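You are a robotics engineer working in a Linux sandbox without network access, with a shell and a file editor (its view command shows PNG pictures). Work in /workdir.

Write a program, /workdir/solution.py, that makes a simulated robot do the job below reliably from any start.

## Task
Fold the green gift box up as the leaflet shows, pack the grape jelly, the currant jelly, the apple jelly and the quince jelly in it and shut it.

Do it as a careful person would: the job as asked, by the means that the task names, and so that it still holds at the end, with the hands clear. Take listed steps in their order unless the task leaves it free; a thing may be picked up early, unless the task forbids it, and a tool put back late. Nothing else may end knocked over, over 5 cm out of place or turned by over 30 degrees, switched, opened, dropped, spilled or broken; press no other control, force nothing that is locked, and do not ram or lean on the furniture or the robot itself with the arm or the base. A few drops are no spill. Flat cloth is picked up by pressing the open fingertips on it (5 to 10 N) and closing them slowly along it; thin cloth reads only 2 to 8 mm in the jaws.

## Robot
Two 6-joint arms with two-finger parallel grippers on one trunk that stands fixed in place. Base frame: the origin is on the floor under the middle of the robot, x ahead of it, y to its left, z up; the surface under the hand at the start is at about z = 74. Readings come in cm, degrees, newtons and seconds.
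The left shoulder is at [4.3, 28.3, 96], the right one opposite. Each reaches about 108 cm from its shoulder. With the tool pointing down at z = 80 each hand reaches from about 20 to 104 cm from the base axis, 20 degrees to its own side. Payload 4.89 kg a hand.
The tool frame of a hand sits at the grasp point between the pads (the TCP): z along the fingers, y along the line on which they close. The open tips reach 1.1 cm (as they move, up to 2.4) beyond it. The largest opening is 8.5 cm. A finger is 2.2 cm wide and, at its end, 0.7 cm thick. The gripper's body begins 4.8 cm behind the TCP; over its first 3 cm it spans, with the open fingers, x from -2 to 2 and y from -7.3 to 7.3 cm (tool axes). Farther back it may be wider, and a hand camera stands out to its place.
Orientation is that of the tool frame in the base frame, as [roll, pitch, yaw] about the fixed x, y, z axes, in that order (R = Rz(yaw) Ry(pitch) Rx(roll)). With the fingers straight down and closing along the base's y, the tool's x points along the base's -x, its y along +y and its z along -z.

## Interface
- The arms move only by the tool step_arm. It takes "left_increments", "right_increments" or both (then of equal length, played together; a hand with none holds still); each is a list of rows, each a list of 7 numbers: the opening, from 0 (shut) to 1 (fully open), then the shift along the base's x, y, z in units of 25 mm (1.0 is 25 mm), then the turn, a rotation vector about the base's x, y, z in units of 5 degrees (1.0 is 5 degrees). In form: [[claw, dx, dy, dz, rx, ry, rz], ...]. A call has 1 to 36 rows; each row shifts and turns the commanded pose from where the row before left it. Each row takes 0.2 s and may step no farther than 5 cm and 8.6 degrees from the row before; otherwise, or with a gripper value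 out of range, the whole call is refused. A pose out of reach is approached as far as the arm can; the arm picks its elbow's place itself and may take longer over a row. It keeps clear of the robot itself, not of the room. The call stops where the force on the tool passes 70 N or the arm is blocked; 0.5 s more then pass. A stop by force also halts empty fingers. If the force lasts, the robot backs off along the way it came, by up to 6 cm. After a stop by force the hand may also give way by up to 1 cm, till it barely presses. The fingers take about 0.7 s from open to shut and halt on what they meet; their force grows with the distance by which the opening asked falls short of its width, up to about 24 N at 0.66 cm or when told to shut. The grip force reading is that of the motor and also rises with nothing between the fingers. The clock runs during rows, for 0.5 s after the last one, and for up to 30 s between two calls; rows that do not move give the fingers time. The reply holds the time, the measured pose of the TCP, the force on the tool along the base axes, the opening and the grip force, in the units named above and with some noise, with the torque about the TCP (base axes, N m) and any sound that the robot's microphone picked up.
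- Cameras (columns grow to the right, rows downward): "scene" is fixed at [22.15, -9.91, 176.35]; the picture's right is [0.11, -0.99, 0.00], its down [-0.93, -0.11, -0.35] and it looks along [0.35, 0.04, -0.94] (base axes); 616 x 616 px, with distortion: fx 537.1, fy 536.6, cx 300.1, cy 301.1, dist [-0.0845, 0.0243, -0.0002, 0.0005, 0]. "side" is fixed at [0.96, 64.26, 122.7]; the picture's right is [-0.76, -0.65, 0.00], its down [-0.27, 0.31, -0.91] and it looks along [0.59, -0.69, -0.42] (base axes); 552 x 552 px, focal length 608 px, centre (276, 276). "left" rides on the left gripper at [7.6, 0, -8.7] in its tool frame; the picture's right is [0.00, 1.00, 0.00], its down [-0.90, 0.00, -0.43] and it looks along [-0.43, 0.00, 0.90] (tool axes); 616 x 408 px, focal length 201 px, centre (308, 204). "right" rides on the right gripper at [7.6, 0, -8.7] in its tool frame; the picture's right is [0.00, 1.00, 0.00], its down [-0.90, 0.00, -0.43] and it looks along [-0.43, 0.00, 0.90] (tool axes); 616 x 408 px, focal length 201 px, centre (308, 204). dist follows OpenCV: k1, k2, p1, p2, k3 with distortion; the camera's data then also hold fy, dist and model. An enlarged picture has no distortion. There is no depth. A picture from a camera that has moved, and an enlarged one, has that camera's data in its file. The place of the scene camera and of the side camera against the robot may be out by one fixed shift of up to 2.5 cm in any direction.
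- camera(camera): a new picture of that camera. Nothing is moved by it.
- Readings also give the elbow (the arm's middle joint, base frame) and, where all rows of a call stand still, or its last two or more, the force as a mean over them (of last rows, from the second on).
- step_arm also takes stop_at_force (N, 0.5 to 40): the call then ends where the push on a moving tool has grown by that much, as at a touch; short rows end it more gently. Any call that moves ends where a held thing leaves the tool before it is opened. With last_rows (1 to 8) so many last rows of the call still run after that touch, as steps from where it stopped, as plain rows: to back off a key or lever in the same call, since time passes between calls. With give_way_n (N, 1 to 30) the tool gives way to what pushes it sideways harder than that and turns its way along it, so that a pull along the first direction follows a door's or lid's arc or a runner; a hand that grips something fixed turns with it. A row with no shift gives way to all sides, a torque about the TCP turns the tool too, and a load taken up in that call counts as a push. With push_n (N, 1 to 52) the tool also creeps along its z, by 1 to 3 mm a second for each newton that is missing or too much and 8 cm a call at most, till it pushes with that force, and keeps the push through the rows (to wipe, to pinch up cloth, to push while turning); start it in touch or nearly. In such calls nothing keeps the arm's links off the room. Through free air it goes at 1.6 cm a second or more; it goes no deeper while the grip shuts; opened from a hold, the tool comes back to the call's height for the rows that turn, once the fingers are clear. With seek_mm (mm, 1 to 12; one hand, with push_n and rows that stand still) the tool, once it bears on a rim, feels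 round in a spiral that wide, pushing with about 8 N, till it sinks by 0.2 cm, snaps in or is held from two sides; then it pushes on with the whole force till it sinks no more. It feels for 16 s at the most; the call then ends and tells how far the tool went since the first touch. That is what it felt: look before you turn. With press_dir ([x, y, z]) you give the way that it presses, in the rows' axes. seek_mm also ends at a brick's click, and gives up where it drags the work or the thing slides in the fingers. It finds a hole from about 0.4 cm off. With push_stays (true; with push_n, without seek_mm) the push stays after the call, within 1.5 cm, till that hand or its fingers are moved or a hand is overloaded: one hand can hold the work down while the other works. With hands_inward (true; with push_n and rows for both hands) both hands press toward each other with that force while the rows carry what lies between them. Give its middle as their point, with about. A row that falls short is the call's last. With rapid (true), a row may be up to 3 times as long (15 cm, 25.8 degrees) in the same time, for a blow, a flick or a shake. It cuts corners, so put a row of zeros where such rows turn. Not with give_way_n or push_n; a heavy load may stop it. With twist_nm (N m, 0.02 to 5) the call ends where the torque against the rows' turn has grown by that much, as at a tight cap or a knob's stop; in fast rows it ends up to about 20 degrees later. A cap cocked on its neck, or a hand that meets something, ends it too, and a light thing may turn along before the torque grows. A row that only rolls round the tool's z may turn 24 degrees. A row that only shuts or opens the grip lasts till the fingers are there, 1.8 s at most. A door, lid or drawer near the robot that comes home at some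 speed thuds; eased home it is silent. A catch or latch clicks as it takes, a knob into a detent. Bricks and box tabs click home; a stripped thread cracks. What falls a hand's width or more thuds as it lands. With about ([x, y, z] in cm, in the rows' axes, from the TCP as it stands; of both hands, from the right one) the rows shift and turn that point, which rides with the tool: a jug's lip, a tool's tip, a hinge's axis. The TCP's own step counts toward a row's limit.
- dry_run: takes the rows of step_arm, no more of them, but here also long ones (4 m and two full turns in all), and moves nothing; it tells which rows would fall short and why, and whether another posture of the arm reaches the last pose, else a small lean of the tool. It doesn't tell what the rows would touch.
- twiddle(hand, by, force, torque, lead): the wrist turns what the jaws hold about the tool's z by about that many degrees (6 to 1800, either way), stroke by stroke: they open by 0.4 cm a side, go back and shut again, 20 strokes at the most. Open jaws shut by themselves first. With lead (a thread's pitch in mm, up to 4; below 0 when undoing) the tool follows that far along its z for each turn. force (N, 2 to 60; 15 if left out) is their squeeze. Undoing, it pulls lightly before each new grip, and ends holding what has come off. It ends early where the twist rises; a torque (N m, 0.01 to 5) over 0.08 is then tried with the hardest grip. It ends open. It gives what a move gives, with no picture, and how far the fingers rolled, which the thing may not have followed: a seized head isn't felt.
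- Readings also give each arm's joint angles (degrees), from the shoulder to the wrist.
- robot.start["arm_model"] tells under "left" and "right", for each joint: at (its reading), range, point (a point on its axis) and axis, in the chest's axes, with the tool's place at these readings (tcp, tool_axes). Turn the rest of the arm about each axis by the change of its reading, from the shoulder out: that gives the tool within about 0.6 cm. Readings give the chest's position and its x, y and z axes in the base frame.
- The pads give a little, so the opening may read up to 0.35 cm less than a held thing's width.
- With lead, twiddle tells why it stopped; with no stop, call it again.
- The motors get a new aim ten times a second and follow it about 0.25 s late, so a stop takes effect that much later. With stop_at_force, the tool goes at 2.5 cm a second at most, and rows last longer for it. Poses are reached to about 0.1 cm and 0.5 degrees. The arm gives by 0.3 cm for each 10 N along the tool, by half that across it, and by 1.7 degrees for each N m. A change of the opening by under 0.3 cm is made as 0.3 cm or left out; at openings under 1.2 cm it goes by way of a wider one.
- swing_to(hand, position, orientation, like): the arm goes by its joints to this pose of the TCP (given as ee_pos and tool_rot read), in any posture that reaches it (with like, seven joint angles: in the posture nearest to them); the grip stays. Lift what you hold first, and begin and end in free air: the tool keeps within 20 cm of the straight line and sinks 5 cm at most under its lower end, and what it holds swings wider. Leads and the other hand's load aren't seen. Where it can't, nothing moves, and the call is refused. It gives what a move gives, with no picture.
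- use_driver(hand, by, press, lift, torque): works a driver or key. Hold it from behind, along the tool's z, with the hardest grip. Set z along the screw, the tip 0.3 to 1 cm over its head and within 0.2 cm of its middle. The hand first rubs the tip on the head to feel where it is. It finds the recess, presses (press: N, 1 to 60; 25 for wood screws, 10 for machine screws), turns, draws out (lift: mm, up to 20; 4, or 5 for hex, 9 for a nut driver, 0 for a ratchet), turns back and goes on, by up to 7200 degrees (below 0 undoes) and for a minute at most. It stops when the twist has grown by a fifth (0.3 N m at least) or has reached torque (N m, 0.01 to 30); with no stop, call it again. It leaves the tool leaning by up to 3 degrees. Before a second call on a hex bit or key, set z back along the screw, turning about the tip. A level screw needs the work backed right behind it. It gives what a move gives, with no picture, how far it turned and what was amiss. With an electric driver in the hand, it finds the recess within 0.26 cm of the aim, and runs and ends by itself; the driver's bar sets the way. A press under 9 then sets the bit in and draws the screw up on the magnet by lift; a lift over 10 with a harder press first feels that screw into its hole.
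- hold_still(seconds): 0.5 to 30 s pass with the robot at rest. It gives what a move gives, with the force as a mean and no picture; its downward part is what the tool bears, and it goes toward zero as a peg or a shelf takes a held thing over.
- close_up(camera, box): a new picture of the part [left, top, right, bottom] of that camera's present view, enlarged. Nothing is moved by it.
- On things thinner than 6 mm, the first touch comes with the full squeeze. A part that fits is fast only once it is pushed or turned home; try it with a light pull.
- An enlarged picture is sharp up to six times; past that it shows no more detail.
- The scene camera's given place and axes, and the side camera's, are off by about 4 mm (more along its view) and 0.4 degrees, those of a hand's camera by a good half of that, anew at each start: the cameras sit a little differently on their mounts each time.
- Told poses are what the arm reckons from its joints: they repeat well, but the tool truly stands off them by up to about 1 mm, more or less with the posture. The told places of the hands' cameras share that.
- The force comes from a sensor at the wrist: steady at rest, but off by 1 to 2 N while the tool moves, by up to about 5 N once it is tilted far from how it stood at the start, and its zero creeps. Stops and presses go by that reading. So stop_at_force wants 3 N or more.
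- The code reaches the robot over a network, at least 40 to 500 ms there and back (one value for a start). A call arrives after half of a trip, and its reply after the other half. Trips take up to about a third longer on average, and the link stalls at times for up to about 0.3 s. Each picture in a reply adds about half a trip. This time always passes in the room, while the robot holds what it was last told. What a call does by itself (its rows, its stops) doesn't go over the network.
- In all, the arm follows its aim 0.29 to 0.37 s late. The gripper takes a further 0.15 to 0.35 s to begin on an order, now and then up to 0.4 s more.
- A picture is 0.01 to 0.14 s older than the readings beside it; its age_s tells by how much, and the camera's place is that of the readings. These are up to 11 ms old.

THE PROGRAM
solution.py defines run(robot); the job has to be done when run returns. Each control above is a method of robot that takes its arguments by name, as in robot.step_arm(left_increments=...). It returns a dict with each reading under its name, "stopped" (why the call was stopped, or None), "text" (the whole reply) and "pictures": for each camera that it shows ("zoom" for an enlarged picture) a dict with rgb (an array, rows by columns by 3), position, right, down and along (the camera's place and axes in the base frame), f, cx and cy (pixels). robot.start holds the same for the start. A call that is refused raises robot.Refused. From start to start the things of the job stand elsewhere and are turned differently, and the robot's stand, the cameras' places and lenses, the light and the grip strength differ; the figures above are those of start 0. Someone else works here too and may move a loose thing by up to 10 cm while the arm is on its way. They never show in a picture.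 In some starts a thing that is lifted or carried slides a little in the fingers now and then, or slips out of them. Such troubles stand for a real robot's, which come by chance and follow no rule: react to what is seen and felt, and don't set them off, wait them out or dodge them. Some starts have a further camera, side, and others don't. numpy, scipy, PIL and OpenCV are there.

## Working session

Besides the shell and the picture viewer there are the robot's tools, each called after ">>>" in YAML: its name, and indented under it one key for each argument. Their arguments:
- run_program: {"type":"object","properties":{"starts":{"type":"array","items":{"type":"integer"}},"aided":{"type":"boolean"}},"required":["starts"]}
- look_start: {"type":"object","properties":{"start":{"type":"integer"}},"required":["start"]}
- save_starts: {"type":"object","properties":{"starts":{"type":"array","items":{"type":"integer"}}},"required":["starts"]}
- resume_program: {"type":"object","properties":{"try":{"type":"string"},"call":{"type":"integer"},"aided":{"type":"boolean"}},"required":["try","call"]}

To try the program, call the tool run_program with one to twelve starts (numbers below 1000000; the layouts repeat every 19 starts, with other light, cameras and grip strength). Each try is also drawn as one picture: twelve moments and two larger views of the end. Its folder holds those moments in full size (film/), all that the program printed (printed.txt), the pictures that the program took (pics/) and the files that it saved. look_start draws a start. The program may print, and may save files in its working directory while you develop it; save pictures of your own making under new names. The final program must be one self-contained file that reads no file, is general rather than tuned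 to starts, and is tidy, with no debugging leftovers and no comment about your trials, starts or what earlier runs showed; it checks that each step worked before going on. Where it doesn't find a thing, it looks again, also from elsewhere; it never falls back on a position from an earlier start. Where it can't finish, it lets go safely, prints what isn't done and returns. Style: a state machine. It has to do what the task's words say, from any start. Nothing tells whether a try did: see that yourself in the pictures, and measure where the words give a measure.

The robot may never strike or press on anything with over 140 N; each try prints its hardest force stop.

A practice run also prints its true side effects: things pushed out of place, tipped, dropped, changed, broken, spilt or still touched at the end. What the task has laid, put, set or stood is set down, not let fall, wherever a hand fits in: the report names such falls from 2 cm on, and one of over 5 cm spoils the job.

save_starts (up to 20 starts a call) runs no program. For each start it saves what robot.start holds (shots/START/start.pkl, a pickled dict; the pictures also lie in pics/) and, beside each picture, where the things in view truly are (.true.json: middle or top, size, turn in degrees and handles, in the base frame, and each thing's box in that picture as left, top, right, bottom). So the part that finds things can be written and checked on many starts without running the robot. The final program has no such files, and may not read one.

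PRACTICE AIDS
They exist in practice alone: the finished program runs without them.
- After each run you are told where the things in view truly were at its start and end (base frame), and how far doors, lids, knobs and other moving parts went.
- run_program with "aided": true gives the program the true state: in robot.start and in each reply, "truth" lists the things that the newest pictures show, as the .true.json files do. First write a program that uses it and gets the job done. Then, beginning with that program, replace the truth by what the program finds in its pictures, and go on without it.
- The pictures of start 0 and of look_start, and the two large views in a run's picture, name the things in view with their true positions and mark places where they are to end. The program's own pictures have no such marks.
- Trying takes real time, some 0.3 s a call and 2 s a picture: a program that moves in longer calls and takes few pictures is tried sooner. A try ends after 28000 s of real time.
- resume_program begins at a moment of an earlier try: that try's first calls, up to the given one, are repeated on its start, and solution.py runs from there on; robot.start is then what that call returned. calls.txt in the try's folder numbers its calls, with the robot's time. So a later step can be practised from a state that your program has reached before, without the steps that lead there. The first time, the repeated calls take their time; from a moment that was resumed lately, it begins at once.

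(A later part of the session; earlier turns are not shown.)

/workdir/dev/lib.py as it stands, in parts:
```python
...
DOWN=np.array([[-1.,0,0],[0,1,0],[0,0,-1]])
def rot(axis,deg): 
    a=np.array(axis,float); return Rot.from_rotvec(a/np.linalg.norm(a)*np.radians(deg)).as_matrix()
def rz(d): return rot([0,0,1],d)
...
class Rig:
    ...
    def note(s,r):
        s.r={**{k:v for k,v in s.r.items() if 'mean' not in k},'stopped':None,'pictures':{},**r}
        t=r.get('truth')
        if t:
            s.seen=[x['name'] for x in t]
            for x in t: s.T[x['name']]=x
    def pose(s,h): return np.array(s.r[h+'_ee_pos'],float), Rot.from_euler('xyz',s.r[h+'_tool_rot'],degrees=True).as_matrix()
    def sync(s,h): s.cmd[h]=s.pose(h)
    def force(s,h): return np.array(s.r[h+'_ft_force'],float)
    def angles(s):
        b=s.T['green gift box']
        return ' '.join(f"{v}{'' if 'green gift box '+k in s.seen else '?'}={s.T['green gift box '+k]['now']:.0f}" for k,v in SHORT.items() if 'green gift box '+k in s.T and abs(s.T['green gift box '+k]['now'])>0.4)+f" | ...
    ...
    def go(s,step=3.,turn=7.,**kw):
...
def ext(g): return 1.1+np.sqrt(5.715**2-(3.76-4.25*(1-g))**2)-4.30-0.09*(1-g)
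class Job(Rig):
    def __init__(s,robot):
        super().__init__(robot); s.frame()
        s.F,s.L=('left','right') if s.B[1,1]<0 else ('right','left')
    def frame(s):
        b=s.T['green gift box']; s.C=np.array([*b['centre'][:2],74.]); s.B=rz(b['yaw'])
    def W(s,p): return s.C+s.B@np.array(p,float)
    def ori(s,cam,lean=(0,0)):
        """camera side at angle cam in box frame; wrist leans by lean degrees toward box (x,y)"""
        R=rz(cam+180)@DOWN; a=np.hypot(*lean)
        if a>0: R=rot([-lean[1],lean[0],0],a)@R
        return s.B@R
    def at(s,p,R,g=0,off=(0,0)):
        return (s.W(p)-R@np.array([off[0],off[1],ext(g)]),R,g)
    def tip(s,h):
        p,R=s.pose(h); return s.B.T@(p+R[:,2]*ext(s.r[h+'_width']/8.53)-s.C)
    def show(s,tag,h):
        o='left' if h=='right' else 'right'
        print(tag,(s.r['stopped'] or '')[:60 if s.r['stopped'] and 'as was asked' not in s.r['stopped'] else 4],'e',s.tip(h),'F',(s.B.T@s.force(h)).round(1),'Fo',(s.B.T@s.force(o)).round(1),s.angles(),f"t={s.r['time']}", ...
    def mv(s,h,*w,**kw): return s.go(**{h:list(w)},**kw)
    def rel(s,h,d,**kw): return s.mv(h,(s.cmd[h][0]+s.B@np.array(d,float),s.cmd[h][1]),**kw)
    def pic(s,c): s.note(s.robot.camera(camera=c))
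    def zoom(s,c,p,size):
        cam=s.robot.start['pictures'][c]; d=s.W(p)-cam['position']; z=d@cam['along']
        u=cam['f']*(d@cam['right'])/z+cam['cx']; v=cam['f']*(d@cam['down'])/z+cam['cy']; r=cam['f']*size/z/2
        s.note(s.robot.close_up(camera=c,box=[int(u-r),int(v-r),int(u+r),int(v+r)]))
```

>>> resume_program:
  try: "010_start9"
  call: 22
  aided: true

```text
start 9: the program ran to its end; ended at 158 s after 14 calls; force stops 0; side effects: jelly box is still touched; picture: runs/012_start9/film.png
truly, at the start (base frame, cm): green gift box middle [74.7, -4.5, 74.1], turned -177.0 degrees; grape jelly middle [65.4, 17.2, 76.0], turned 47.0 degrees; green gift box inside top [74.7, -4.7, 74.3], turned -177.0 degrees; currant jelly middle [86.6, -45.1, 76.0], turned -155.0 degrees; apple jelly middle [78.8, 20.2, 76.0], turned 85.0 degrees; quince jelly middle [82.4, -37.7, 76.0], turned 5.0 degrees; green gift box inner wall middle [74.0, 11.2, 74.1], turned to -0.0 degrees (shut 90.0, open 0.0); green gift box right front ear middle [63.1, 5.0, 74.1], turned to -0.0 degrees (shut 90.0, open 0.0); green gift box wall top middle [74.2, 8.3, 74.1], turned to -0.0 degrees (shut 90.0, open 0.0); green gift box lid flap middle [76.0, -32.9, 74.1], turned to 0.0 degrees (shut 90.0, open 0.0); green gift box front wall middle [74.3, 5.4, 74.1], turned to -0.0 degrees (shut 90.0, open 0.0); green gift box right lid wing middle [65.5, -24.7, 74.1], turned to 0.0 degrees (shut 90.0, open 0.0); green gift box lid middle [75.6, -23.9, 74.1], turned to 0.0 degrees (shut 90.0, open 0.0); yellow round brick middle [64.5, -60.7, 75.2], turned -86.0 degrees; green gift box right side middle [63.5, -5.0, 74.1], turned to -0.0 degrees (shut 90.0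, open 0.0); green gift box left front ear middle [85.5, 6.0, 74.1], turned to -0.0 degrees (shut 90.0, open 0.0)
truly, at the end (base frame, cm): green gift box middle [75.4, -4.6, 74.1], turned -177.0 degrees; grape jelly middle [65.4, 17.2, 76.0], turned 47.0 degrees; green gift box inside top [75.4, -4.8, 74.3], turned -177.0 degrees; currant jelly middle [86.6, -45.1, 76.0], turned -155.0 degrees; apple jelly middle [78.8, 20.2, 76.0], turned 85.0 degrees; quince jelly middle [82.4, -37.7, 76.0], turned 5.0 degrees; green gift box right side middle [66.2, -5.1, 76.7], turned to 78.3 degrees (shut 90.0, open 0.0); green gift box back wall middle [75.9, -14.6, 74.1], turned to 0.0 degrees (shut 90.0, open 0.0); green gift box right front ear middle [65.7, 4.9, 76.6], turned to 0.0 degrees (shut 90.0, open 0.0); green gift box left side middle [86.6, -4.0, 74.1], turned to 0.0 degrees (shut 90.0, open 0.0); green gift box left back ear middle [87.1, -13.9, 74.2], turned to 0.0 degrees (shut 90.0, open 0.0); green gift box front wall middle [74.8, 5.4, 74.2], turned to -0.0 degrees (shut 90.0, open 0.0); green gift box right back ear middle [66.8, -15.0, 76.6], turned to 0.0 degrees (shut 90.0, open 0.0); green gift box left front ear middle [86.0, 6.0, 74.2], turned to -0.0 degrees (shut 90.0, open 0.0); green gift box wall top middle [74.7, 8.2, 74.2], turned to -0.0 degrees (shut 90.0, open 0.0); green gift box lid middle [76.5, -24.0, 74.2], turned to -0.0 degrees (shut 90.0, open 0.0)
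truly, parts that move: green gift box inner wall turns from 90 (shut) to 0 (open) degrees: -0 at the start, -0 to -0 on the way, -0 at the end; green gift box right front ear turns from 90 (shut) to 0 (open) degrees: -0 at the start, -0 to -0 on the way, 0 at the end; green gift box wall top turns from 90 (shut) to 0 (open) degrees: -0 at the start, -0 to -0 on the way, -0 at the end; green gift box lid flap turns from 90 (shut) to 0 (open) degrees: 0 at the start, 0 to 0 on the way, 0 at the end; green gift box front wall turns from 90 (shut) to 0 (open) degrees: -0 at the start, -0 to -0 on the way, -0 at the end; green gift box right lid wing turns from 90 (shut) to 0 (open) degrees: 0 at the start, 0 to 0 on the way, 0 at the end; green gift box lid turns from 90 (shut) to 0 (open) degrees: 0 at the start, 0 to 0 on the way, -0 at the end; green gift box right side turns from 90 (shut) to 0 (open) degrees: -0 at the start, -0 to 131.8 on the way, 78.3 at the end
start None e [12.99 -3.42  3.42] F [-0.5  0.1  1.1] rad 0.8 tan -0.9 ang 65.5 [75.1, -4.6, 74.1] t=43.4
up None e [ 7.3  -3.45  3.01] F [2.9 0.8 0.5] rad -1.6 tan 2.5 ang 131.8 [75.2, -4.6, 74.1] t=45.5
dwell None e [ 7.23 -3.44  3.03] F [1.  0.7 1.4] rad 0.4 tan 1.7 ang 131.8 [75.2, -4.6, 74.1] t=61.2
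back None e [13.   -3.48  3.41] F [-0.7 -0.1  0.4] rad 0.2 tan -0.8 ang 78.3 [75.2, -4.6, 74.1] t=63.1
up None e [ 7.27 -3.45  3.02] F [2.6 0.2 0.3] rad -1.5 tan 2.2 ang 131.6 [75.2, -4.6, 74.1] t=65.2
dwell None e [ 7.26 -3.44  3.07] F [1.1 0.5 1.3] rad 0.2 tan 1.7 ang 130.7 [75.3, -4.6, 74.1] t=80.9
back None e [12.99 -3.48  3.39] F [-1.  -0.2  1. ] rad 0.8 tan -1.2 ang 78.3 [75.3, -4.6, 74.1] t=82.8
up None e [ 7.26 -3.45  3.04] F [ 2.3 -0.   1.1] rad -0.7 tan 2.5 ang 131.0 [75.3, -4.6, 74.1] t=84.9
dwell None e [ 7.24 -3.44  3.05] F [0.7 0.3 1.7] rad 0.8 tan 1.7 ang 130.8 [75.3, -4.6, 74.1] t=100.6
back None e [12.96 -3.49  3.41] F [-0.4 -0.2  0. ] rad -0.1 tan -0.4 ang 78.3 [75.3, -4.6, 74.1] t=102.5
up None e [ 7.3  -3.46  3.02] F [ 3.  -0.2  1.5] rad -0.8 tan 3.3 ang 130.2 [75.3, -4.6, 74.1] t=104.6
dwell None e [ 7.28 -3.45  3.04] F [ 1.7 -0.2  2.3] rad 0.7 tan 2.8 ang 129.7 [75.4, -4.6, 74.1] t=135.3
back None e [12.92 -3.5   3.42] F [-0.7 -0.7  0.6] rad 0.4 tan -0.8 ang 78.3 [75.4, -4.6, 74.1] t=137.2
wait None e [12.93 -3.51  3.41] F [-0.6 -0.8  0.7] rad 0.6 tan -0.8 ang 78.3 [75.4, -4.6, 74.1] t=157.9
```

```bash
cd /workdir
python3 - <<'EOF'
s=open('/workdir/dev/lib.py').read()
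s=s[:s.index('class Job(Rig)')]
s+='''
def cs(d): return np.cos(np.radians(d)),np.sin(np.radians(d))
class Job(Rig):
    def __init__(s,robot):
        super().__init__(robot); s.frame()
        s.F,s.L=('left','right') if s.B[1,1]<0 else ('right','left')
    def frame(s):
        b=s.T['green gift box']; s.C=np.array([*b['centre'][:2],74.]); s.B=rz(b['yaw'])
        if s.B[0,0]>0: s.B[:,0]*=-1
    def W(s,p): return s.C+s.B@np.array(p,float)
    def ori(s,cam=0,lean=(0,0)):
        R=rz(cam+180)@DOWN; a=np.hypot(*lean)
        if a>0: R=rot([-lean[1],lean[0],0],a)@R
        return s.lift(R)
    def lift(s,R):
        x,z=s.B@R[:,0],s.B@R[:,2]; return np.stack([x,np.cross(z,x),z],1)
    def at(s,p,R,g=0,off=(0,0)):
        return (s.W(p)-R@np.array([off[0],off[1],ext(g)]),R,g)
    def tip(s,h):
        p,R=s.pose(h); return s.B.T@(p+R[:,2]*ext(s.r[h+'_width']/8.53)-s.C)
    def f(s,h): return s.B.T@s.force(h)
    def show(s,tag,h):
        o='left' if h=='right' else 'right'; st=s.r['stopped'] or ''
        print(tag,'STOP' if 'as was asked' in st else st[:150],'e',s.tip(h),'F',s.f(h).round(1),'Fo',s.f(o).round(1),s.angles(),f"t={s.r['time']}",{k:v for k,v in s.r.items() if 'sound' in k or 'short' in k or 'heard' in k} or '')
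    def mv(s,h,*w,**kw):
        s.go(**{h:list(w)},**kw)
        if s.r['stopped'] and 'as was asked' not in s.r['stopped']: print('!!',s.r['stopped'])
        extra=[l for l in s.r['text'].split('\\n') if not l.startswith(('time','left_','right_','chest','stopped in','left joints','right joints'))]
        if extra: print('>>',extra)
    def rel(s,h,d,**kw): return s.mv(h,(s.cmd[h][0]+s.B@np.array(d,float),s.cmd[h][1]),**kw)
    def pic(s,c): s.note(s.robot.camera(camera=c))
    def wait(s,t): s.note(s.robot.hold_still(seconds=t))
    def zoom(s,c,p,size):
        cam=s.cams[c]; d=s.W(p)-cam['position']; z=d@cam['along']
        u=cam['f']*(d@cam['right'])/z+cam['cx']; v=cam['f']*(d@cam['down'])/z+cam['cy']; r=cam['f']*size/z/2
        n=cam['rgb'].shape[0]
        s.note(s.robot.close_up(camera=c,box=[int(max(u-r,0)),int(max(v-r,0)),int(min(u+r,n)),int(min(v+r,n))]))
    def view(s,p=(0,0,3),size=34,c='side'):
        if not hasattr(s,'cams'): s.cams=dict(s.robot.start.get('pictures') or {})
        if c not in s.cams: s.pic(c); s.cams[c]=s.r['pictures'][c]
        s.zoom(c,p,size)
    def up(s,h,z=8):
        s.sync(h); p,R=s.cmd[h]; dz=max(0,z-s.tip(h)[2]); return (p+[0,0,dz],R)
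    def hold(s,h,p,lean,N,z=8):
        R=s.ori(0,lean)
        s.mv(h,s.up(h,z),s.at((*p,z),R),s.at((*p,1.3),R),step=4.5,turn=8.5)
        s.mv(h,s.at((*p,-.5),R),stop_at_force=4,step=.4)
        s.mv(h,*[s.cmd[h]]*3,push_n=N,push_stays=True,press_dir=[0,0,-1]); s.show('hold',h)
    def raise_panel(s,h,hinge,out,length,top,shift=(0,0),cam=0,dwell=8,z=8,r=3.8):
        """hinge: (x,y) on the crease; out: unit (x,y) to the free edge"""
        hinge=np.array([*hinge,0.]); o=np.array([*out,0.]); Z=np.array([0,0,1.]); R=s.ori(cam); lead=1.1
        P=lambda d,z,sh=(0,0):s.at(hinge+o*(d+lead)+Z*z+[*sh,0],R)
        s.mv(h,s.up(h,z),P(length+.7,z),P(length+.7,.6),step=4.5,turn=8.5)
        s.mv(h,P(length+.7,-.6),stop_at_force=4,step=.3)
        s.rel(h,-o*1.15,step=.3); s.show('in',h)
        for i in range(3):
            f=s.f(h)@o
            if f>15: break
            s.rel(h,-o*(17-f)/32,step=.2); s.show('in',h)
        p0=s.cmd[h][0].copy(); r0=length-.55
        s.mv(h,*[(p0+s.B@(o*r0*(cs(a)[0]-1)+Z*(r0+.15*min(1,a/20))*cs(a)[1]),R) for a in (3,6,10,14,19,25,32,40,48,57,66,75,85,95)]); s.show('arc',h)
        s.frame()
        Q=lambda a:P(r*cs(a)[0]+.14*cs(a)[1],.14+r*cs(a)[1]-.14*cs(a)[0],shift)
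        s.mv(h,P(1,length+1),P(length+.5,length+1,shift),P(length+.5,2,shift),P(length-1.5,2,shift),*[Q(a) for a in np.linspace(65,top,8)],step=2); s.show('over',h)
        s.wait(dwell)
        s.mv(h,Q(top-15),Q(top-30),P(0,length+1,shift),P(0,z,shift),step=2); s.show('done',h); s.frame()
    def ear(s,h,sx,sy,top=155,dwell=7):
        R=s.ori(0)
        def P(a,z=1.4,r=4.0):
            c,n=cs(a); d=np.array([-sx*n,sy*c]); m=np.array([sx*c,sy*n])
            k=.14+1.1*abs(m[0])+1.25*abs(m[1])
            return s.at((*(np.array([sx*8.65,sy*7.06])+r*d+k*m),z),R)
        s.mv(h,s.up(h),P(-32,8),P(-32),*[P(a) for a in np.linspace(-20,top,14)],step=4,turn=8.5); s.show('ear',h)
        s.wait(dwell)
        s.mv(h,P(top-12),P(top-25,3),P(top-35,6.5),P(top-35,8)); s.show('done',h); s.frame()
    def sides(s):
        for sx in (1,-1):
            s.hold(s.L,(-2*sx,2),(0,30),48)
            s.raise_panel(s.F,(8.65*sx,-1),(sx,0),5.13,135,shift=(0,-2))
    def ears(s):
        s.mv(s.F,s.up(s.F),s.at((0,-12,9),s.ori()),step=4.5)
        s.hold(s.L,(0,4),(0,20),15)
        for sx in (-1,1): s.ear(s.F,sx,-1)
        s.mv(s.L,s.up(s.L),s.at((0,14,9),s.ori()),step=4.5)
        s.hold(s.F,(0,-3),(0,-20),15)
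        for sx in (-1,1): s.ear(s.L,sx,1)
'''
open('/workdir/dev/lib.py','w').write(s)
EOF
cat > dev/e9.py <<'EOF'
def run(robot):
    g=Job(robot)
    g.sides(); g.view(); g.show('sides',g.F)
    g.ears(); g.view(); g.show('ears',g.F)
EOF
cat dev/lib.py dev/e9.py > solution.py
```

```text
(no output)
```

>>> run_program:
  starts: [9]
  aided: true

```text
start 9: the program ran to its end; ended at 143 s after 47 calls; force stops 0; side effects: jelly box is still touched; picture: runs/013_start9/film.png
truly, at the start (base frame, cm): green gift box middle [74.7, -4.5, 74.1], turned -177.0 degrees; grape jelly middle [65.4, 17.2, 76.0], turned 47.0 degrees; green gift box inside top [74.7, -4.7, 74.3], turned -177.0 degrees; currant jelly middle [86.6, -45.1, 76.0], turned -155.0 degrees; apple jelly middle [78.8, 20.2, 76.0], turned 85.0 degrees; quince jelly middle [82.4, -37.7, 76.0], turned 5.0 degrees; green gift box inner wall middle [74.0, 11.2, 74.1], turned to -0.0 degrees (shut 90.0, open 0.0); green gift box right front ear middle [63.1, 5.0, 74.1], turned to -0.0 degrees (shut 90.0, open 0.0); green gift box wall top middle [74.2, 8.3, 74.1], turned to -0.0 degrees (shut 90.0, open 0.0); green gift box lid flap middle [76.0, -32.9, 74.1], turned to 0.0 degrees (shut 90.0, open 0.0); green gift box front wall middle [74.3, 5.4, 74.1], turned to -0.0 degrees (shut 90.0, open 0.0); green gift box right lid wing middle [65.5, -24.7, 74.1], turned to 0.0 degrees (shut 90.0, open 0.0); green gift box lid middle [75.6, -23.9, 74.1], turned to 0.0 degrees (shut 90.0, open 0.0); yellow round brick middle [64.5, -60.7, 75.2], turned -86.0 degrees; green gift box right side middle [63.5, -5.0, 74.1], turned to -0.0 degrees (shut 90.0, open 0.0); green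 gift box left front ear middle [85.5, 6.0, 74.1], turned to -0.0 degrees (shut 90.0, open 0.0)
truly, at the end (base frame, cm): green gift box middle [75.3, -4.6, 74.1], turned -177.0 degrees; grape jelly middle [65.4, 17.2, 76.0], turned 47.0 degrees; green gift box inside top [75.3, -4.8, 74.3], turned -177.0 degrees; currant jelly middle [86.6, -45.1, 76.0], turned -155.0 degrees; apple jelly middle [78.8, 20.2, 76.0], turned 85.0 degrees; quince jelly middle [82.4, -37.7, 76.0], turned 5.0 degrees; green gift box front wall middle [74.7, 5.4, 74.2], turned to 0.0 degrees (shut 90.0, open 0.0); green gift box wall top middle [74.6, 8.2, 74.2], turned to -0.0 degrees (shut 90.0, open 0.0); green gift box back wall middle [75.9, -14.6, 74.1], turned to 0.0 degrees (shut 90.0, open 0.0); green gift box left side middle [86.5, -3.9, 74.2], turned to 0.0 degrees (shut 90.0, open 0.0); green gift box right side middle [64.1, -5.2, 74.4], turned to 4.6 degrees (shut 90.0, open 0.0); green gift box inner wall middle [74.4, 11.1, 74.2], turned to -0.0 degrees (shut 90.0, open 0.0); green gift box right back ear middle [64.7, -15.2, 74.4], turned to 0.0 degrees (shut 90.0, open 0.0); green gift box left front ear middle [85.9, 6.0, 74.2], turned to 0.0 degrees (shut 90.0, open 0.0); green gift box right front ear middle [63.6, 4.7, 74.4], turned to -0.0 degrees (shut 90.0, open 0.0); green gift box lid middle [76.5, -24.0, 74.1], turned to -0.0 degrees (shut 90.0, open 0.0)
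truly, parts that move: green gift box inner wall turns from 90 (shut) to 0 (open) degrees: -0 at the start, -0 to -0 on the way, -0 at the end; green gift box right front ear turns from 90 (shut) to 0 (open) degrees: -0 at the start, -0 to -0 on the way, -0 at the end; green gift box wall top turns from 90 (shut) to 0 (open) degrees: -0 at the start, -0 to -0 on the way, -0 at the end; green gift box lid flap turns from 90 (shut) to 0 (open) degrees: 0 at the start, 0 to 0 on the way, 0 at the end; green gift box front wall turns from 90 (shut) to 0 (open) degrees: -0 at the start, -0 to -0 on the way, 0 at the end; green gift box right lid wing turns from 90 (shut) to 0 (open) degrees: 0 at the start, 0 to 0 on the way, 0 at the end; green gift box lid turns from 90 (shut) to 0 (open) degrees: 0 at the start, -0.1 to 0 on the way, -0 at the end; green gift box right side turns from 90 (shut) to 0 (open) degrees: -0 at the start, -0 to 4.6 on the way, 4.6 at the end
.5, 74.1] -177.0 t0 t=24.0 
done  e [ 9.7  -3.02  7.91] F [-1.3  0.1 -0.1] Fo [ 5.2 -0.4 46.1] Rs=5 | [75.1, -4.5, 74.1] -177.0 t0 t=34.6 
hold  e [2.38 1.86 0.28] F [13.   0.4 40.7] Fo [-1.  -0.   0.5] Rs=5 | [75.1, -4.5, 74.1] -177.0 t0 t=39.3 
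>> ['left hand out of reach, approached as far as the arm can: row 7 (row 7: joint 3 at its end (1 is at the shoulder); short by 4.4 cm and 0.0 degrees)']
in  e [-10.09  -1.39   6.82] F [-0.1  0.1 -0.4] Fo [13.2  0.8 46.6] Rs=5 | [75.2, -4.5, 74.1] -177.0 t0 t=45.1 
in  e [-9.52 -1.42  6.81] F [-1.1 -0.9  0.3] Fo [12.5  0.5 46.8] Rs=5 | [75.2, -4.5, 74.1] -177.0 t0 t=46.6 
in  e [-9.05 -1.43  6.83] F [-0.3  0.3 -0.1] Fo [12.2  0.2 46.6] Rs=5 | [75.2, -4.5, 74.1] -177.0 t0 t=48.1 
in  e [-8.54 -1.46  6.78] F [-1.4 -0.7  0.2] Fo [12.   0.6 46.3] Rs=5 | [75.2, -4.5, 74.1] -177.0 t0 t=49.6 
arc  e [-3.53 -1.44 11.44] F [-0.9  0.2  0.3] Fo [10.9  0.  45.9] Rs=5 | [75.2, -4.5, 74.1] -177.0 t0 t=53.3 
over  e [-2.74 -3.47 10.3 ] F [-0.8  0.1  0.3] Fo [10.4  0.4 45.8] Rs=5 | [75.2, -4.5, 74.1] -177.0 t0 t=57.8 
done  e [-5.32 -3.48 15.29] F [ 0.2 -0.5  0.1] Fo [ 8.4 -0.  44.8] Rs=5 | [75.3, -4.5, 74.1] -177.0 t0 t=68.4 
sides  e [-5.22 -3.48 15.29] F [ 0.2 -0.5  0.1] Fo [ 8.4 -0.  44.8] Rs=5 | [75.3, -4.5, 74.1] -177.0 t0 t=68.4 
hold  e [0.2  4.05 0.29] F [ 3.4  0.9 14.6] Fo [-0.8  0.4 -0.1] Rs=5 | [75.3, -4.6, 74.1] -177.0 t0 t=75.6 
ear  e [-5.38 -4.13  1.45] F [-0.4  0.1  0.7] Fo [ 3.6  1.3 14.9] Rs=5 | [75.3, -4.6, 74.1] -177.0 t0 t=80.7 
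done  e [-4.26 -6.55  8.06] F [-0.6  0.9 -0.3] Fo [ 2.7  0.3 14.6] Rs=5 | [75.3, -4.6, 74.1] -177.0 t0 t=91.2 
ear  e [ 5.52 -4.2   1.45] F [-0.1  0.4  0.4] Fo [ 2.7  0.8 14.8] Rs=5 | [75.3, -4.6, 74.1] -177.0 t0 t=96.5 
done  e [ 4.38 -6.6   8.02] F [-0.5 -0.1 -0.4] Fo [ 2.9  0.8 14.7] Rs=5 | [75.3, -4.6, 74.1] -177.0 t0 t=106.1 
hold  e [-0.01 -2.99  0.3 ] F [ 4.1 -2.1 15.3] Fo [ 0.3 -0.6  0.2] Rs=5 | [75.3, -4.6, 74.1] -177.0 t0 t=113.2 
ear  e [-5.36  4.17  1.41] F [-0.2 -0.4 -0.3] Fo [ 4.  -1.9 15.4] Rs=5 | [75.3, -4.6, 74.1] -177.0 t0 t=118.3 
done  e [-4.25  6.62  8.01] F [ 0.2 -0.7 -0.3] Fo [ 3.1 -1.6 15.1] Rs=5 | [75.3, -4.6, 74.1] -177.0 t0 t=127.9 
ear  e [5.4  4.11 1.46] F [-0.7 -0.2 -0.2] Fo [ 4.  -1.8 15.7] Rs=5 | [75.3, -4.6, 74.1] -177.0 t0 t=133.2 
done  e [4.27 6.59 8.04] F [-0.2 -0.3 -0.3] Fo [ 3.5 -1.6 15.6] Rs=5 | [75.3, -4.6, 74.1] -177.0 t0 t=142.8 
ears  e [-0.06 -2.97  0.3 ] F [ 3.5 -1.6 15.6] Fo [-0.2 -0.3 -0.3] Rs=5 | [75.3, -4.6, 74.1] -177.0 t0 t=142.8
```

```bash
cd /workdir; cat dev/lib.py; cat dev/e9.py; cat dev/last.sh
```

```text
import numpy as np, cv2, time
from scipy.spatial.transform import Rotation as Rot, Slerp
np.set_printoptions(precision=2, suppress=True, linewidth=200)
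HANDS=('left','right')
DOWN=np.array([[-1.,0,0],[0,1,0],[0,0,-1]])
def rot(axis,deg): 
    a=np.array(axis,float); return Rot.from_rotvec(a/np.linalg.norm(a)*np.radians(deg)).as_matrix()
def rz(d): return rot([0,0,1],d)
SHORT={'right side':'Rs','left side':'Ls','right front ear':'Rfe','left front ear':'Lfe','right back ear':'Rbe','left back ear':'Lbe','front wall':'fw','wall top':'wt','inner wall':'iw','back wall':'bw','lid':'lid','right lid wing':'Rw','left lid wing':'Lw','lid flap':'flap'}
class Rig:
    def __init__(s,robot):
        s.robot=robot; s.r=robot.start; s.cmd={}; s.grip={}; s.T={}; s.n=0
        for h in HANDS: s.sync(h); s.grip[h]=float(np.clip(s.r[h+'_width']/8.5,0,1))
        s.note(s.r)
    def note(s,r):
        s.r={**{k:v for k,v in s.r.items() if 'mean' not in k},'stopped':None,'pictures':{},**r}
        t=r.get('truth')
        if t:
            s.seen=[x['name'] for x in t]
            for x in t: s.T[x['name']]=x
    def pose(s,h): return np.array(s.r[h+'_ee_pos'],float), Rot.from_euler('xyz',s.r[h+'_tool_rot'],degrees=True).as_matrix()
    def sync(s,h): s.cmd[h]=s.pose(h)
    def force(s,h): return np.array(s.r[h+'_ft_force'],float)
    def angles(s):
        b=s.T['green gift box']
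        return ' '.join(f"{v}{'' if 'green gift box '+k in s.seen else '?'}={s.T['green gift box '+k]['now']:.0f}" for k,v in SHORT.items() if 'green gift box '+k in s.T and abs(s.T['green gift box '+k]['now'])>0.4)+f" | {b['centre']} {b['yaw']} t{b.get('tilt')}"
    def step(s,**kw):
        t=time.time(); s.note(s.robot.step_arm(**kw)); s.n+=1; s.dt=time.time()-t
        return s.r
    def go(s,step=3.,turn=7.,**kw):
        paths={h:kw.pop(h) for h in HANDS if h in kw}
        n=len(next(iter(paths.values())))
        rows={h:[] for h in paths}; cur={h:(s.cmd[h][0],s.cmd[h][1],s.grip[h]) for h in paths}
        for i in range(n):
            k=1; d={}
            for h in paths:
                w=paths[h][i]; p,R=np.array(w[0],float),w[1]; g=w[2] if len(w)>2 and w[2] is not None else cur[h][2]
                dp=p-cur[h][0]; dr=Rot.from_matrix(R@cur[h][1].T).as_rotvec(degrees=True)
                k=max(k,int(np.ceil(np.linalg.norm(dp)/step-1e-6)),int(np.ceil(np.linalg.norm(dr)/turn-1e-6))); d[h]=(dp,dr,g); cur[h]=(p,R,g)
            for h in paths: rows[h]+=[[float(d[h][2]),*map(float,d[h][0]/k/2.5),*map(float,d[h][1]/k/5)]]*k
        N=len(next(iter(rows.values())))
        for a in range(0,N,36):
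            s.step(**{h+'_increments':rows[h][a:a+36] for h in rows},**kw)
            if s.r['stopped']: break
        for h in paths:
            s.grip[h]=cur[h][2]
            if s.r['stopped'] or 'push_n' in kw: s.sync(h)
            else: s.cmd[h]=cur[h][:2]
        return s.r

def ext(g): return 1.1+np.sqrt(5.715**2-(3.76-4.25*(1-g))**2)-4.30-0.09*(1-g)

def cs(d): return np.cos(np.radians(d)),np.sin(np.radians(d))
class Job(Rig):
    def __init__(s,robot):
        super().__init__(robot); s.frame()
        s.F,s.L=('left','right') if s.B[1,1]<0 else ('right','left')
    def frame(s):
        b=s.T['green gift box']; s.C=np.array([*b['centre'][:2],74.]); s.B=rz(b['yaw'])
        if s.B[0,0]>0: s.B[:,0]*=-1
    def W(s,p): return s.C+s.B@np.array(p,float)
    def ori(s,cam=0,lean=(0,0)):
        R=rz(cam+180)@DOWN; a=np.hypot(*lean)
        if a>0: R=rot([-lean[1],lean[0],0],a)@R
        return s.lift(R)
    def lift(s,R):
        x,z=s.B@R[:,0],s.B@R[:,2]; return np.stack([x,np.cross(z,x),z],1)
    def at(s,p,R,g=0,off=(0,0)):
        return (s.W(p)-R@np.array([off[0],off[1],ext(g)]),R,g)
    def tip(s,h):
        p,R=s.pose(h); return s.B.T@(p+R[:,2]*ext(s.r[h+'_width']/8.53)-s.C)
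    def f(s,h): return s.B.T@s.force(h)
    def show(s,tag,h):
        o='left' if h=='right' else 'right'; st=s.r['stopped'] or ''
        print(tag,'STOP' if 'as was asked' in st else st[:150],'e',s.tip(h),'F',s.f(h).round(1),'Fo',s.f(o).round(1),s.angles(),f"t={s.r['time']}",{k:v for k,v in s.r.items() if 'sound' in k or 'short' in k or 'heard' in k} or '')
    def mv(s,h,*w,**kw):
        s.go(**{h:list(w)},**kw)
        if s.r['stopped'] and 'as was asked' not in s.r['stopped']: print('!!',s.r['stopped'])
        extra=[l for l in s.r['text'].split('\n') if not l.startswith(('time','left_','right_','chest','stopped in','left joints','right joints'))]
        if extra: print('>>',extra)
    def rel(s,h,d,**kw): return s.mv(h,(s.cmd[h][0]+s.B@np.array(d,float),s.cmd[h][1]),**kw)
    def pic(s,c): s.note(s.robot.camera(camera=c))
    def wait(s,t): s.note(s.robot.hold_still(seconds=t))
    def zoom(s,c,p,size):
        cam=s.cams[c]; d=s.W(p)-cam['position']; z=d@cam['along']
        u=cam['f']*(d@cam['right'])/z+cam['cx']; v=cam['f']*(d@cam['down'])/z+cam['cy']; r=cam['f']*size/z/2
        n=cam['rgb'].shape[0]
        s.note(s.robot.close_up(camera=c,box=[int(max(u-r,0)),int(max(v-r,0)),int(min(u+r,n)),int(min(v+r,n))]))
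    def view(s,p=(0,0,3),size=34,c='side'):
        if not hasattr(s,'cams'): s.cams=dict(s.robot.start.get('pictures') or {})
        if c not in s.cams: s.pic(c); s.cams[c]=s.r['pictures'][c]
        s.zoom(c,p,size)
    def up(s,h,z=8):
        s.sync(h); p,R=s.cmd[h]; dz=max(0,z-s.tip(h)[2]); return (p+[0,0,dz],R)
    def hold(s,h,p,lean,N,z=8):
        R=s.ori(0,lean)
        s.mv(h,s.up(h,z),s.at((*p,z),R),s.at((*p,1.3),R),step=4.5,turn=8.5)
        s.mv(h,s.at((*p,-.5),R),stop_at_force=4,step=.4)
        s.mv(h,*[s.cmd[h]]*3,push_n=N,push_stays=True,press_dir=[0,0,-1]); s.show('hold',h)
    def raise_panel(s,h,hinge,out,length,top,shift=(0,0),cam=0,dwell=8,z=8,r=3.8):
        """hinge: (x,y) on the crease; out: unit (x,y) to the free edge"""
        hinge=np.array([*hinge,0.]); o=np.array([*out,0.]); Z=np.array([0,0,1.]); R=s.ori(cam); lead=1.1
        P=lambda d,z,sh=(0,0):s.at(hinge+o*(d+lead)+Z*z+[*sh,0],R)
        s.mv(h,s.up(h,z),P(length+.7,z),P(length+.7,.6),step=4.5,turn=8.5)
        s.mv(h,P(length+.7,-.6),stop_at_force=4,step=.3)
        s.rel(h,-o*1.15,step=.3); s.show('in',h)
        for i in range(3):
            f=s.f(h)@o
            if f>15: break
            s.rel(h,-o*(17-f)/32,step=.2); s.show('in',h)
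        p0=s.cmd[h][0].copy(); r0=length-.55
        s.mv(h,*[(p0+s.B@(o*r0*(cs(a)[0]-1)+Z*(r0+.15*min(1,a/20))*cs(a)[1]),R) for a in (3,6,10,14,19,25,32,40,48,57,66,75,85,95)]); s.show('arc',h)
        s.frame()
        Q=lambda a:P(r*cs(a)[0]+.14*cs(a)[1],.14+r*cs(a)[1]-.14*cs(a)[0],shift)
        s.mv(h,P(1,length+1),P(length+.5,length+1,shift),P(length+.5,2,shift),P(length-1.5,2,shift),*[Q(a) for a in np.linspace(65,top,8)],step=2); s.show('over',h)
        s.wait(dwell)
        s.mv(h,Q(top-15),Q(top-30),P(0,length+1,shift),P(0,z,shift),step=2); s.show('done',h); s.frame()
    def ear(s,h,sx,sy,top=155,dwell=7):
        R=s.ori(0)
        def P(a,z=1.4,r=4.0):
            c,n=cs(a); d=np.array([-sx*n,sy*c]); m=np.array([sx*c,sy*n])
            k=.14+1.1*abs(m[0])+1.25*abs(m[1])
            return s.at((*(np.array([sx*8.65,sy*7.06])+r*d+k*m),z),R)
        s.mv(h,s.up(h),P(-32,8),P(-32),*[P(a) for a in np.linspace(-20,top,14)],step=4,turn=8.5); s.show('ear',h)
        s.wait(dwell)
        s.mv(h,P(top-12),P(top-25,3),P(top-35,6.5),P(top-35,8)); s.show('done',h); s.frame()
    def sides(s):
        for sx in (1,-1):
            s.hold(s.L,(-2*sx,2),(0,30),48)
            s.raise_panel(s.F,(8.65*sx,-1),(sx,0),5.13,135,shift=(0,-2))
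    def ears(s):
        s.mv(s.F,s.up(s.F),s.at((0,-12,9),s.ori()),step=4.5)
        s.hold(s.L,(0,4),(0,20),15)
        for sx in (-1,1): s.ear(s.F,sx,-1)
        s.mv(s.L,s.up(s.L),s.at((0,14,9),s.ori()),step=4.5)
        s.hold(s.F,(0,-3),(0,-20),15)
        for sx in (-1,1): s.ear(s.L,sx,1)
def run(robot):
    g=Job(robot)
    g.sides(); g.view(); g.show('sides',g.F)
    g.ears(); g.view(); g.show('ears',g.F)
#!/bin/bash
# print the newest run's output
d=$(ls -d /workdir/runs/* | tail -1); echo $d; cat $d/printed.txt | cut -c1-${1:-230}
```

```bash
cd /workdir; ls runs; head -c 7000 runs/013_start9/printed.txt; cat dev/util.py
```

```text
002_start0
003_start9
004_start9
005_start9
006_start9
007_start9
008_start9
009_start9
010_start9
011_start9
012_start9
013_start9
hold  e [-2.04  2.01  0.26] F [13.   1.1 33.9] Fo [-0.1 -0.6  0.1]  | [74.7, -4.5, 74.1] -177.0 t0 t=6.5 
in  e [14.69 -0.98 -0.01] F [10.1 -1.7  3.5] Fo [12.2  0.7 45.4]  | [74.9, -4.5, 74.1] -177.0 t0 t=13.6 
in  e [14.54 -0.99  0.01] F [13.2 -1.6  4.1] Fo [ 8.5  0.1 46.8]  | [75.0, -4.5, 74.1] -177.0 t0 t=14.9 
in  e [14.5  -0.99  0.01] F [15.8 -2.2  4.7] Fo [ 6.9 -0.3 45.8]  | [75.0, -4.5, 74.1] -177.0 t0 t=16.0 
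arc  e [ 8.95 -0.99  4.64] F [ 0.2 -0.2  0.2] Fo [ 6.  -0.1 46.5] Rs=5 | [75.1, -4.5, 74.1] -177.0 t0 t=19.7 
over  e [ 7.1  -3.01  2.95] F [ 0.  -1.1  0.7] Fo [ 6.  -0.3 46.6] Rs=5 | [75.1, -4.5, 74.1] -177.0 t0 t=24.0 
done  e [ 9.7  -3.02  7.91] F [-1.3  0.1 -0.1] Fo [ 5.2 -0.4 46.1] Rs=5 | [75.1, -4.5, 74.1] -177.0 t0 t=34.6 
hold  e [2.38 1.86 0.28] F [13.   0.4 40.7] Fo [-1.  -0.   0.5] Rs=5 | [75.1, -4.5, 74.1] -177.0 t0 t=39.3 
>> ['left hand out of reach, approached as far as the arm can: row 7 (row 7: joint 3 at its end (1 is at the shoulder); short by 4.4 cm and 0.0 degrees)']
in  e [-10.09  -1.39   6.82] F [-0.1  0.1 -0.4] Fo [13.2  0.8 46.6] Rs=5 | [75.2, -4.5, 74.1] -177.0 t0 t=45.1 
in  e [-9.52 -1.42  6.81] F [-1.1 -0.9  0.3] Fo [12.5  0.5 46.8] Rs=5 | [75.2, -4.5, 74.1] -177.0 t0 t=46.6 
in  e [-9.05 -1.43  6.83] F [-0.3  0.3 -0.1] Fo [12.2  0.2 46.6] Rs=5 | [75.2, -4.5, 74.1] -177.0 t0 t=48.1 
in  e [-8.54 -1.46  6.78] F [-1.4 -0.7  0.2] Fo [12.   0.6 46.3] Rs=5 | [75.2, -4.5, 74.1] -177.0 t0 t=49.6 
arc  e [-3.53 -1.44 11.44] F [-0.9  0.2  0.3] Fo [10.9  0.  45.9] Rs=5 | [75.2, -4.5, 74.1] -177.0 t0 t=53.3 
over  e [-2.74 -3.47 10.3 ] F [-0.8  0.1  0.3] Fo [10.4  0.4 45.8] Rs=5 | [75.2, -4.5, 74.1] -177.0 t0 t=57.8 
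done  e [-5.32 -3.48 15.29] F [ 0.2 -0.5  0.1] Fo [ 8.4 -0.  44.8] Rs=5 | [75.3, -4.5, 74.1] -177.0 t0 t=68.4 
sides  e [-5.22 -3.48 15.29] F [ 0.2 -0.5  0.1] Fo [ 8.4 -0.  44.8] Rs=5 | [75.3, -4.5, 74.1] -177.0 t0 t=68.4 
hold  e [0.2  4.05 0.29] F [ 3.4  0.9 14.6] Fo [-0.8  0.4 -0.1] Rs=5 | [75.3, -4.6, 74.1] -177.0 t0 t=75.6 
ear  e [-5.38 -4.13  1.45] F [-0.4  0.1  0.7] Fo [ 3.6  1.3 14.9] Rs=5 | [75.3, -4.6, 74.1] -177.0 t0 t=80.7 
done  e [-4.26 -6.55  8.06] F [-0.6  0.9 -0.3] Fo [ 2.7  0.3 14.6] Rs=5 | [75.3, -4.6, 74.1] -177.0 t0 t=91.2 
ear  e [ 5.52 -4.2   1.45] F [-0.1  0.4  0.4] Fo [ 2.7  0.8 14.8] Rs=5 | [75.3, -4.6, 74.1] -177.0 t0 t=96.5 
done  e [ 4.38 -6.6   8.02] F [-0.5 -0.1 -0.4] Fo [ 2.9  0.8 14.7] Rs=5 | [75.3, -4.6, 74.1] -177.0 t0 t=106.1 
hold  e [-0.01 -2.99  0.3 ] F [ 4.1 -2.1 15.3] Fo [ 0.3 -0.6  0.2] Rs=5 | [75.3, -4.6, 74.1] -177.0 t0 t=113.2 
ear  e [-5.36  4.17  1.41] F [-0.2 -0.4 -0.3] Fo [ 4.  -1.9 15.4] Rs=5 | [75.3, -4.6, 74.1] -177.0 t0 t=118.3 
done  e [-4.25  6.62  8.01] F [ 0.2 -0.7 -0.3] Fo [ 3.1 -1.6 15.1] Rs=5 | [75.3, -4.6, 74.1] -177.0 t0 t=127.9 
ear  e [5.4  4.11 1.46] F [-0.7 -0.2 -0.2] Fo [ 4.  -1.8 15.7] Rs=5 | [75.3, -4.6, 74.1] -177.0 t0 t=133.2 
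done  e [4.27 6.59 8.04] F [-0.2 -0.3 -0.3] Fo [ 3.5 -1.6 15.6] Rs=5 | [75.3, -4.6, 74.1] -177.0 t0 t=142.8 
ears  e [-0.06 -2.97  0.3 ] F [ 3.5 -1.6 15.6] Fo [-0.2 -0.3 -0.3] Rs=5 | [75.3, -4.6, 74.1] -177.0 t0 t=142.8 
import json,pickle,numpy as np,cv2
def loadpic(p):
    c=json.load(open(p+'.json')); c={k:(np.array(v) if isinstance(v,list) else v) for k,v in c.items()}
    c['rgb']=cv2.imread(p+'.png')[:,:,::-1].copy(); return c
def project(c,P):
    d=np.asarray(P,float)-c['position']
    z=d@c['along']; x=d@c['right']/z; y=d@c['down']/z
    if c.get('dist') is not None:
        k1,k2,p1,p2,k3=c['dist']; r2=x*x+y*y; g=1+k1*r2+k2*r2*r2+k3*r2**3
        x,y=x*g+2*p1*x*y+p2*(r2+2*x*x), y*g+p1*(r2+2*y*y)+2*p2*x*y
    return np.stack([c['f']*x+c['cx'],c.get('fy',c['f'])*y+c['cy']],-1)
def truth(s):
    st=pickle.load(open(f'/workdir/shots/{s}/start.pkl','rb')); T={}
    for c in st['pictures']:
        for t in json.load(open(f'/workdir/shots/{s}/pics/000_{c}.true.json'))['things']: T[t['name']]=t
    return st,T
def ortho(c,ctr,yaw,z,xr,yr,ppc):
    xs=np.arange(xr[0],xr[1],1/ppc); ys=np.arange(yr[1],yr[0],-1/ppc)
    X,Y=np.meshgrid(xs,ys); a=np.radians(yaw)
    P=np.stack([ctr[0]+X*np.cos(a)-Y*np.sin(a),ctr[1]+X*np.sin(a)+Y*np.cos(a),X*0+z],-1)
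    uv=project(c,P).astype(np.float32)
    return cv2.remap(c['rgb'],uv[...,0]-.5,uv[...,1]-.5,cv2.INTER_CUBIC)
```

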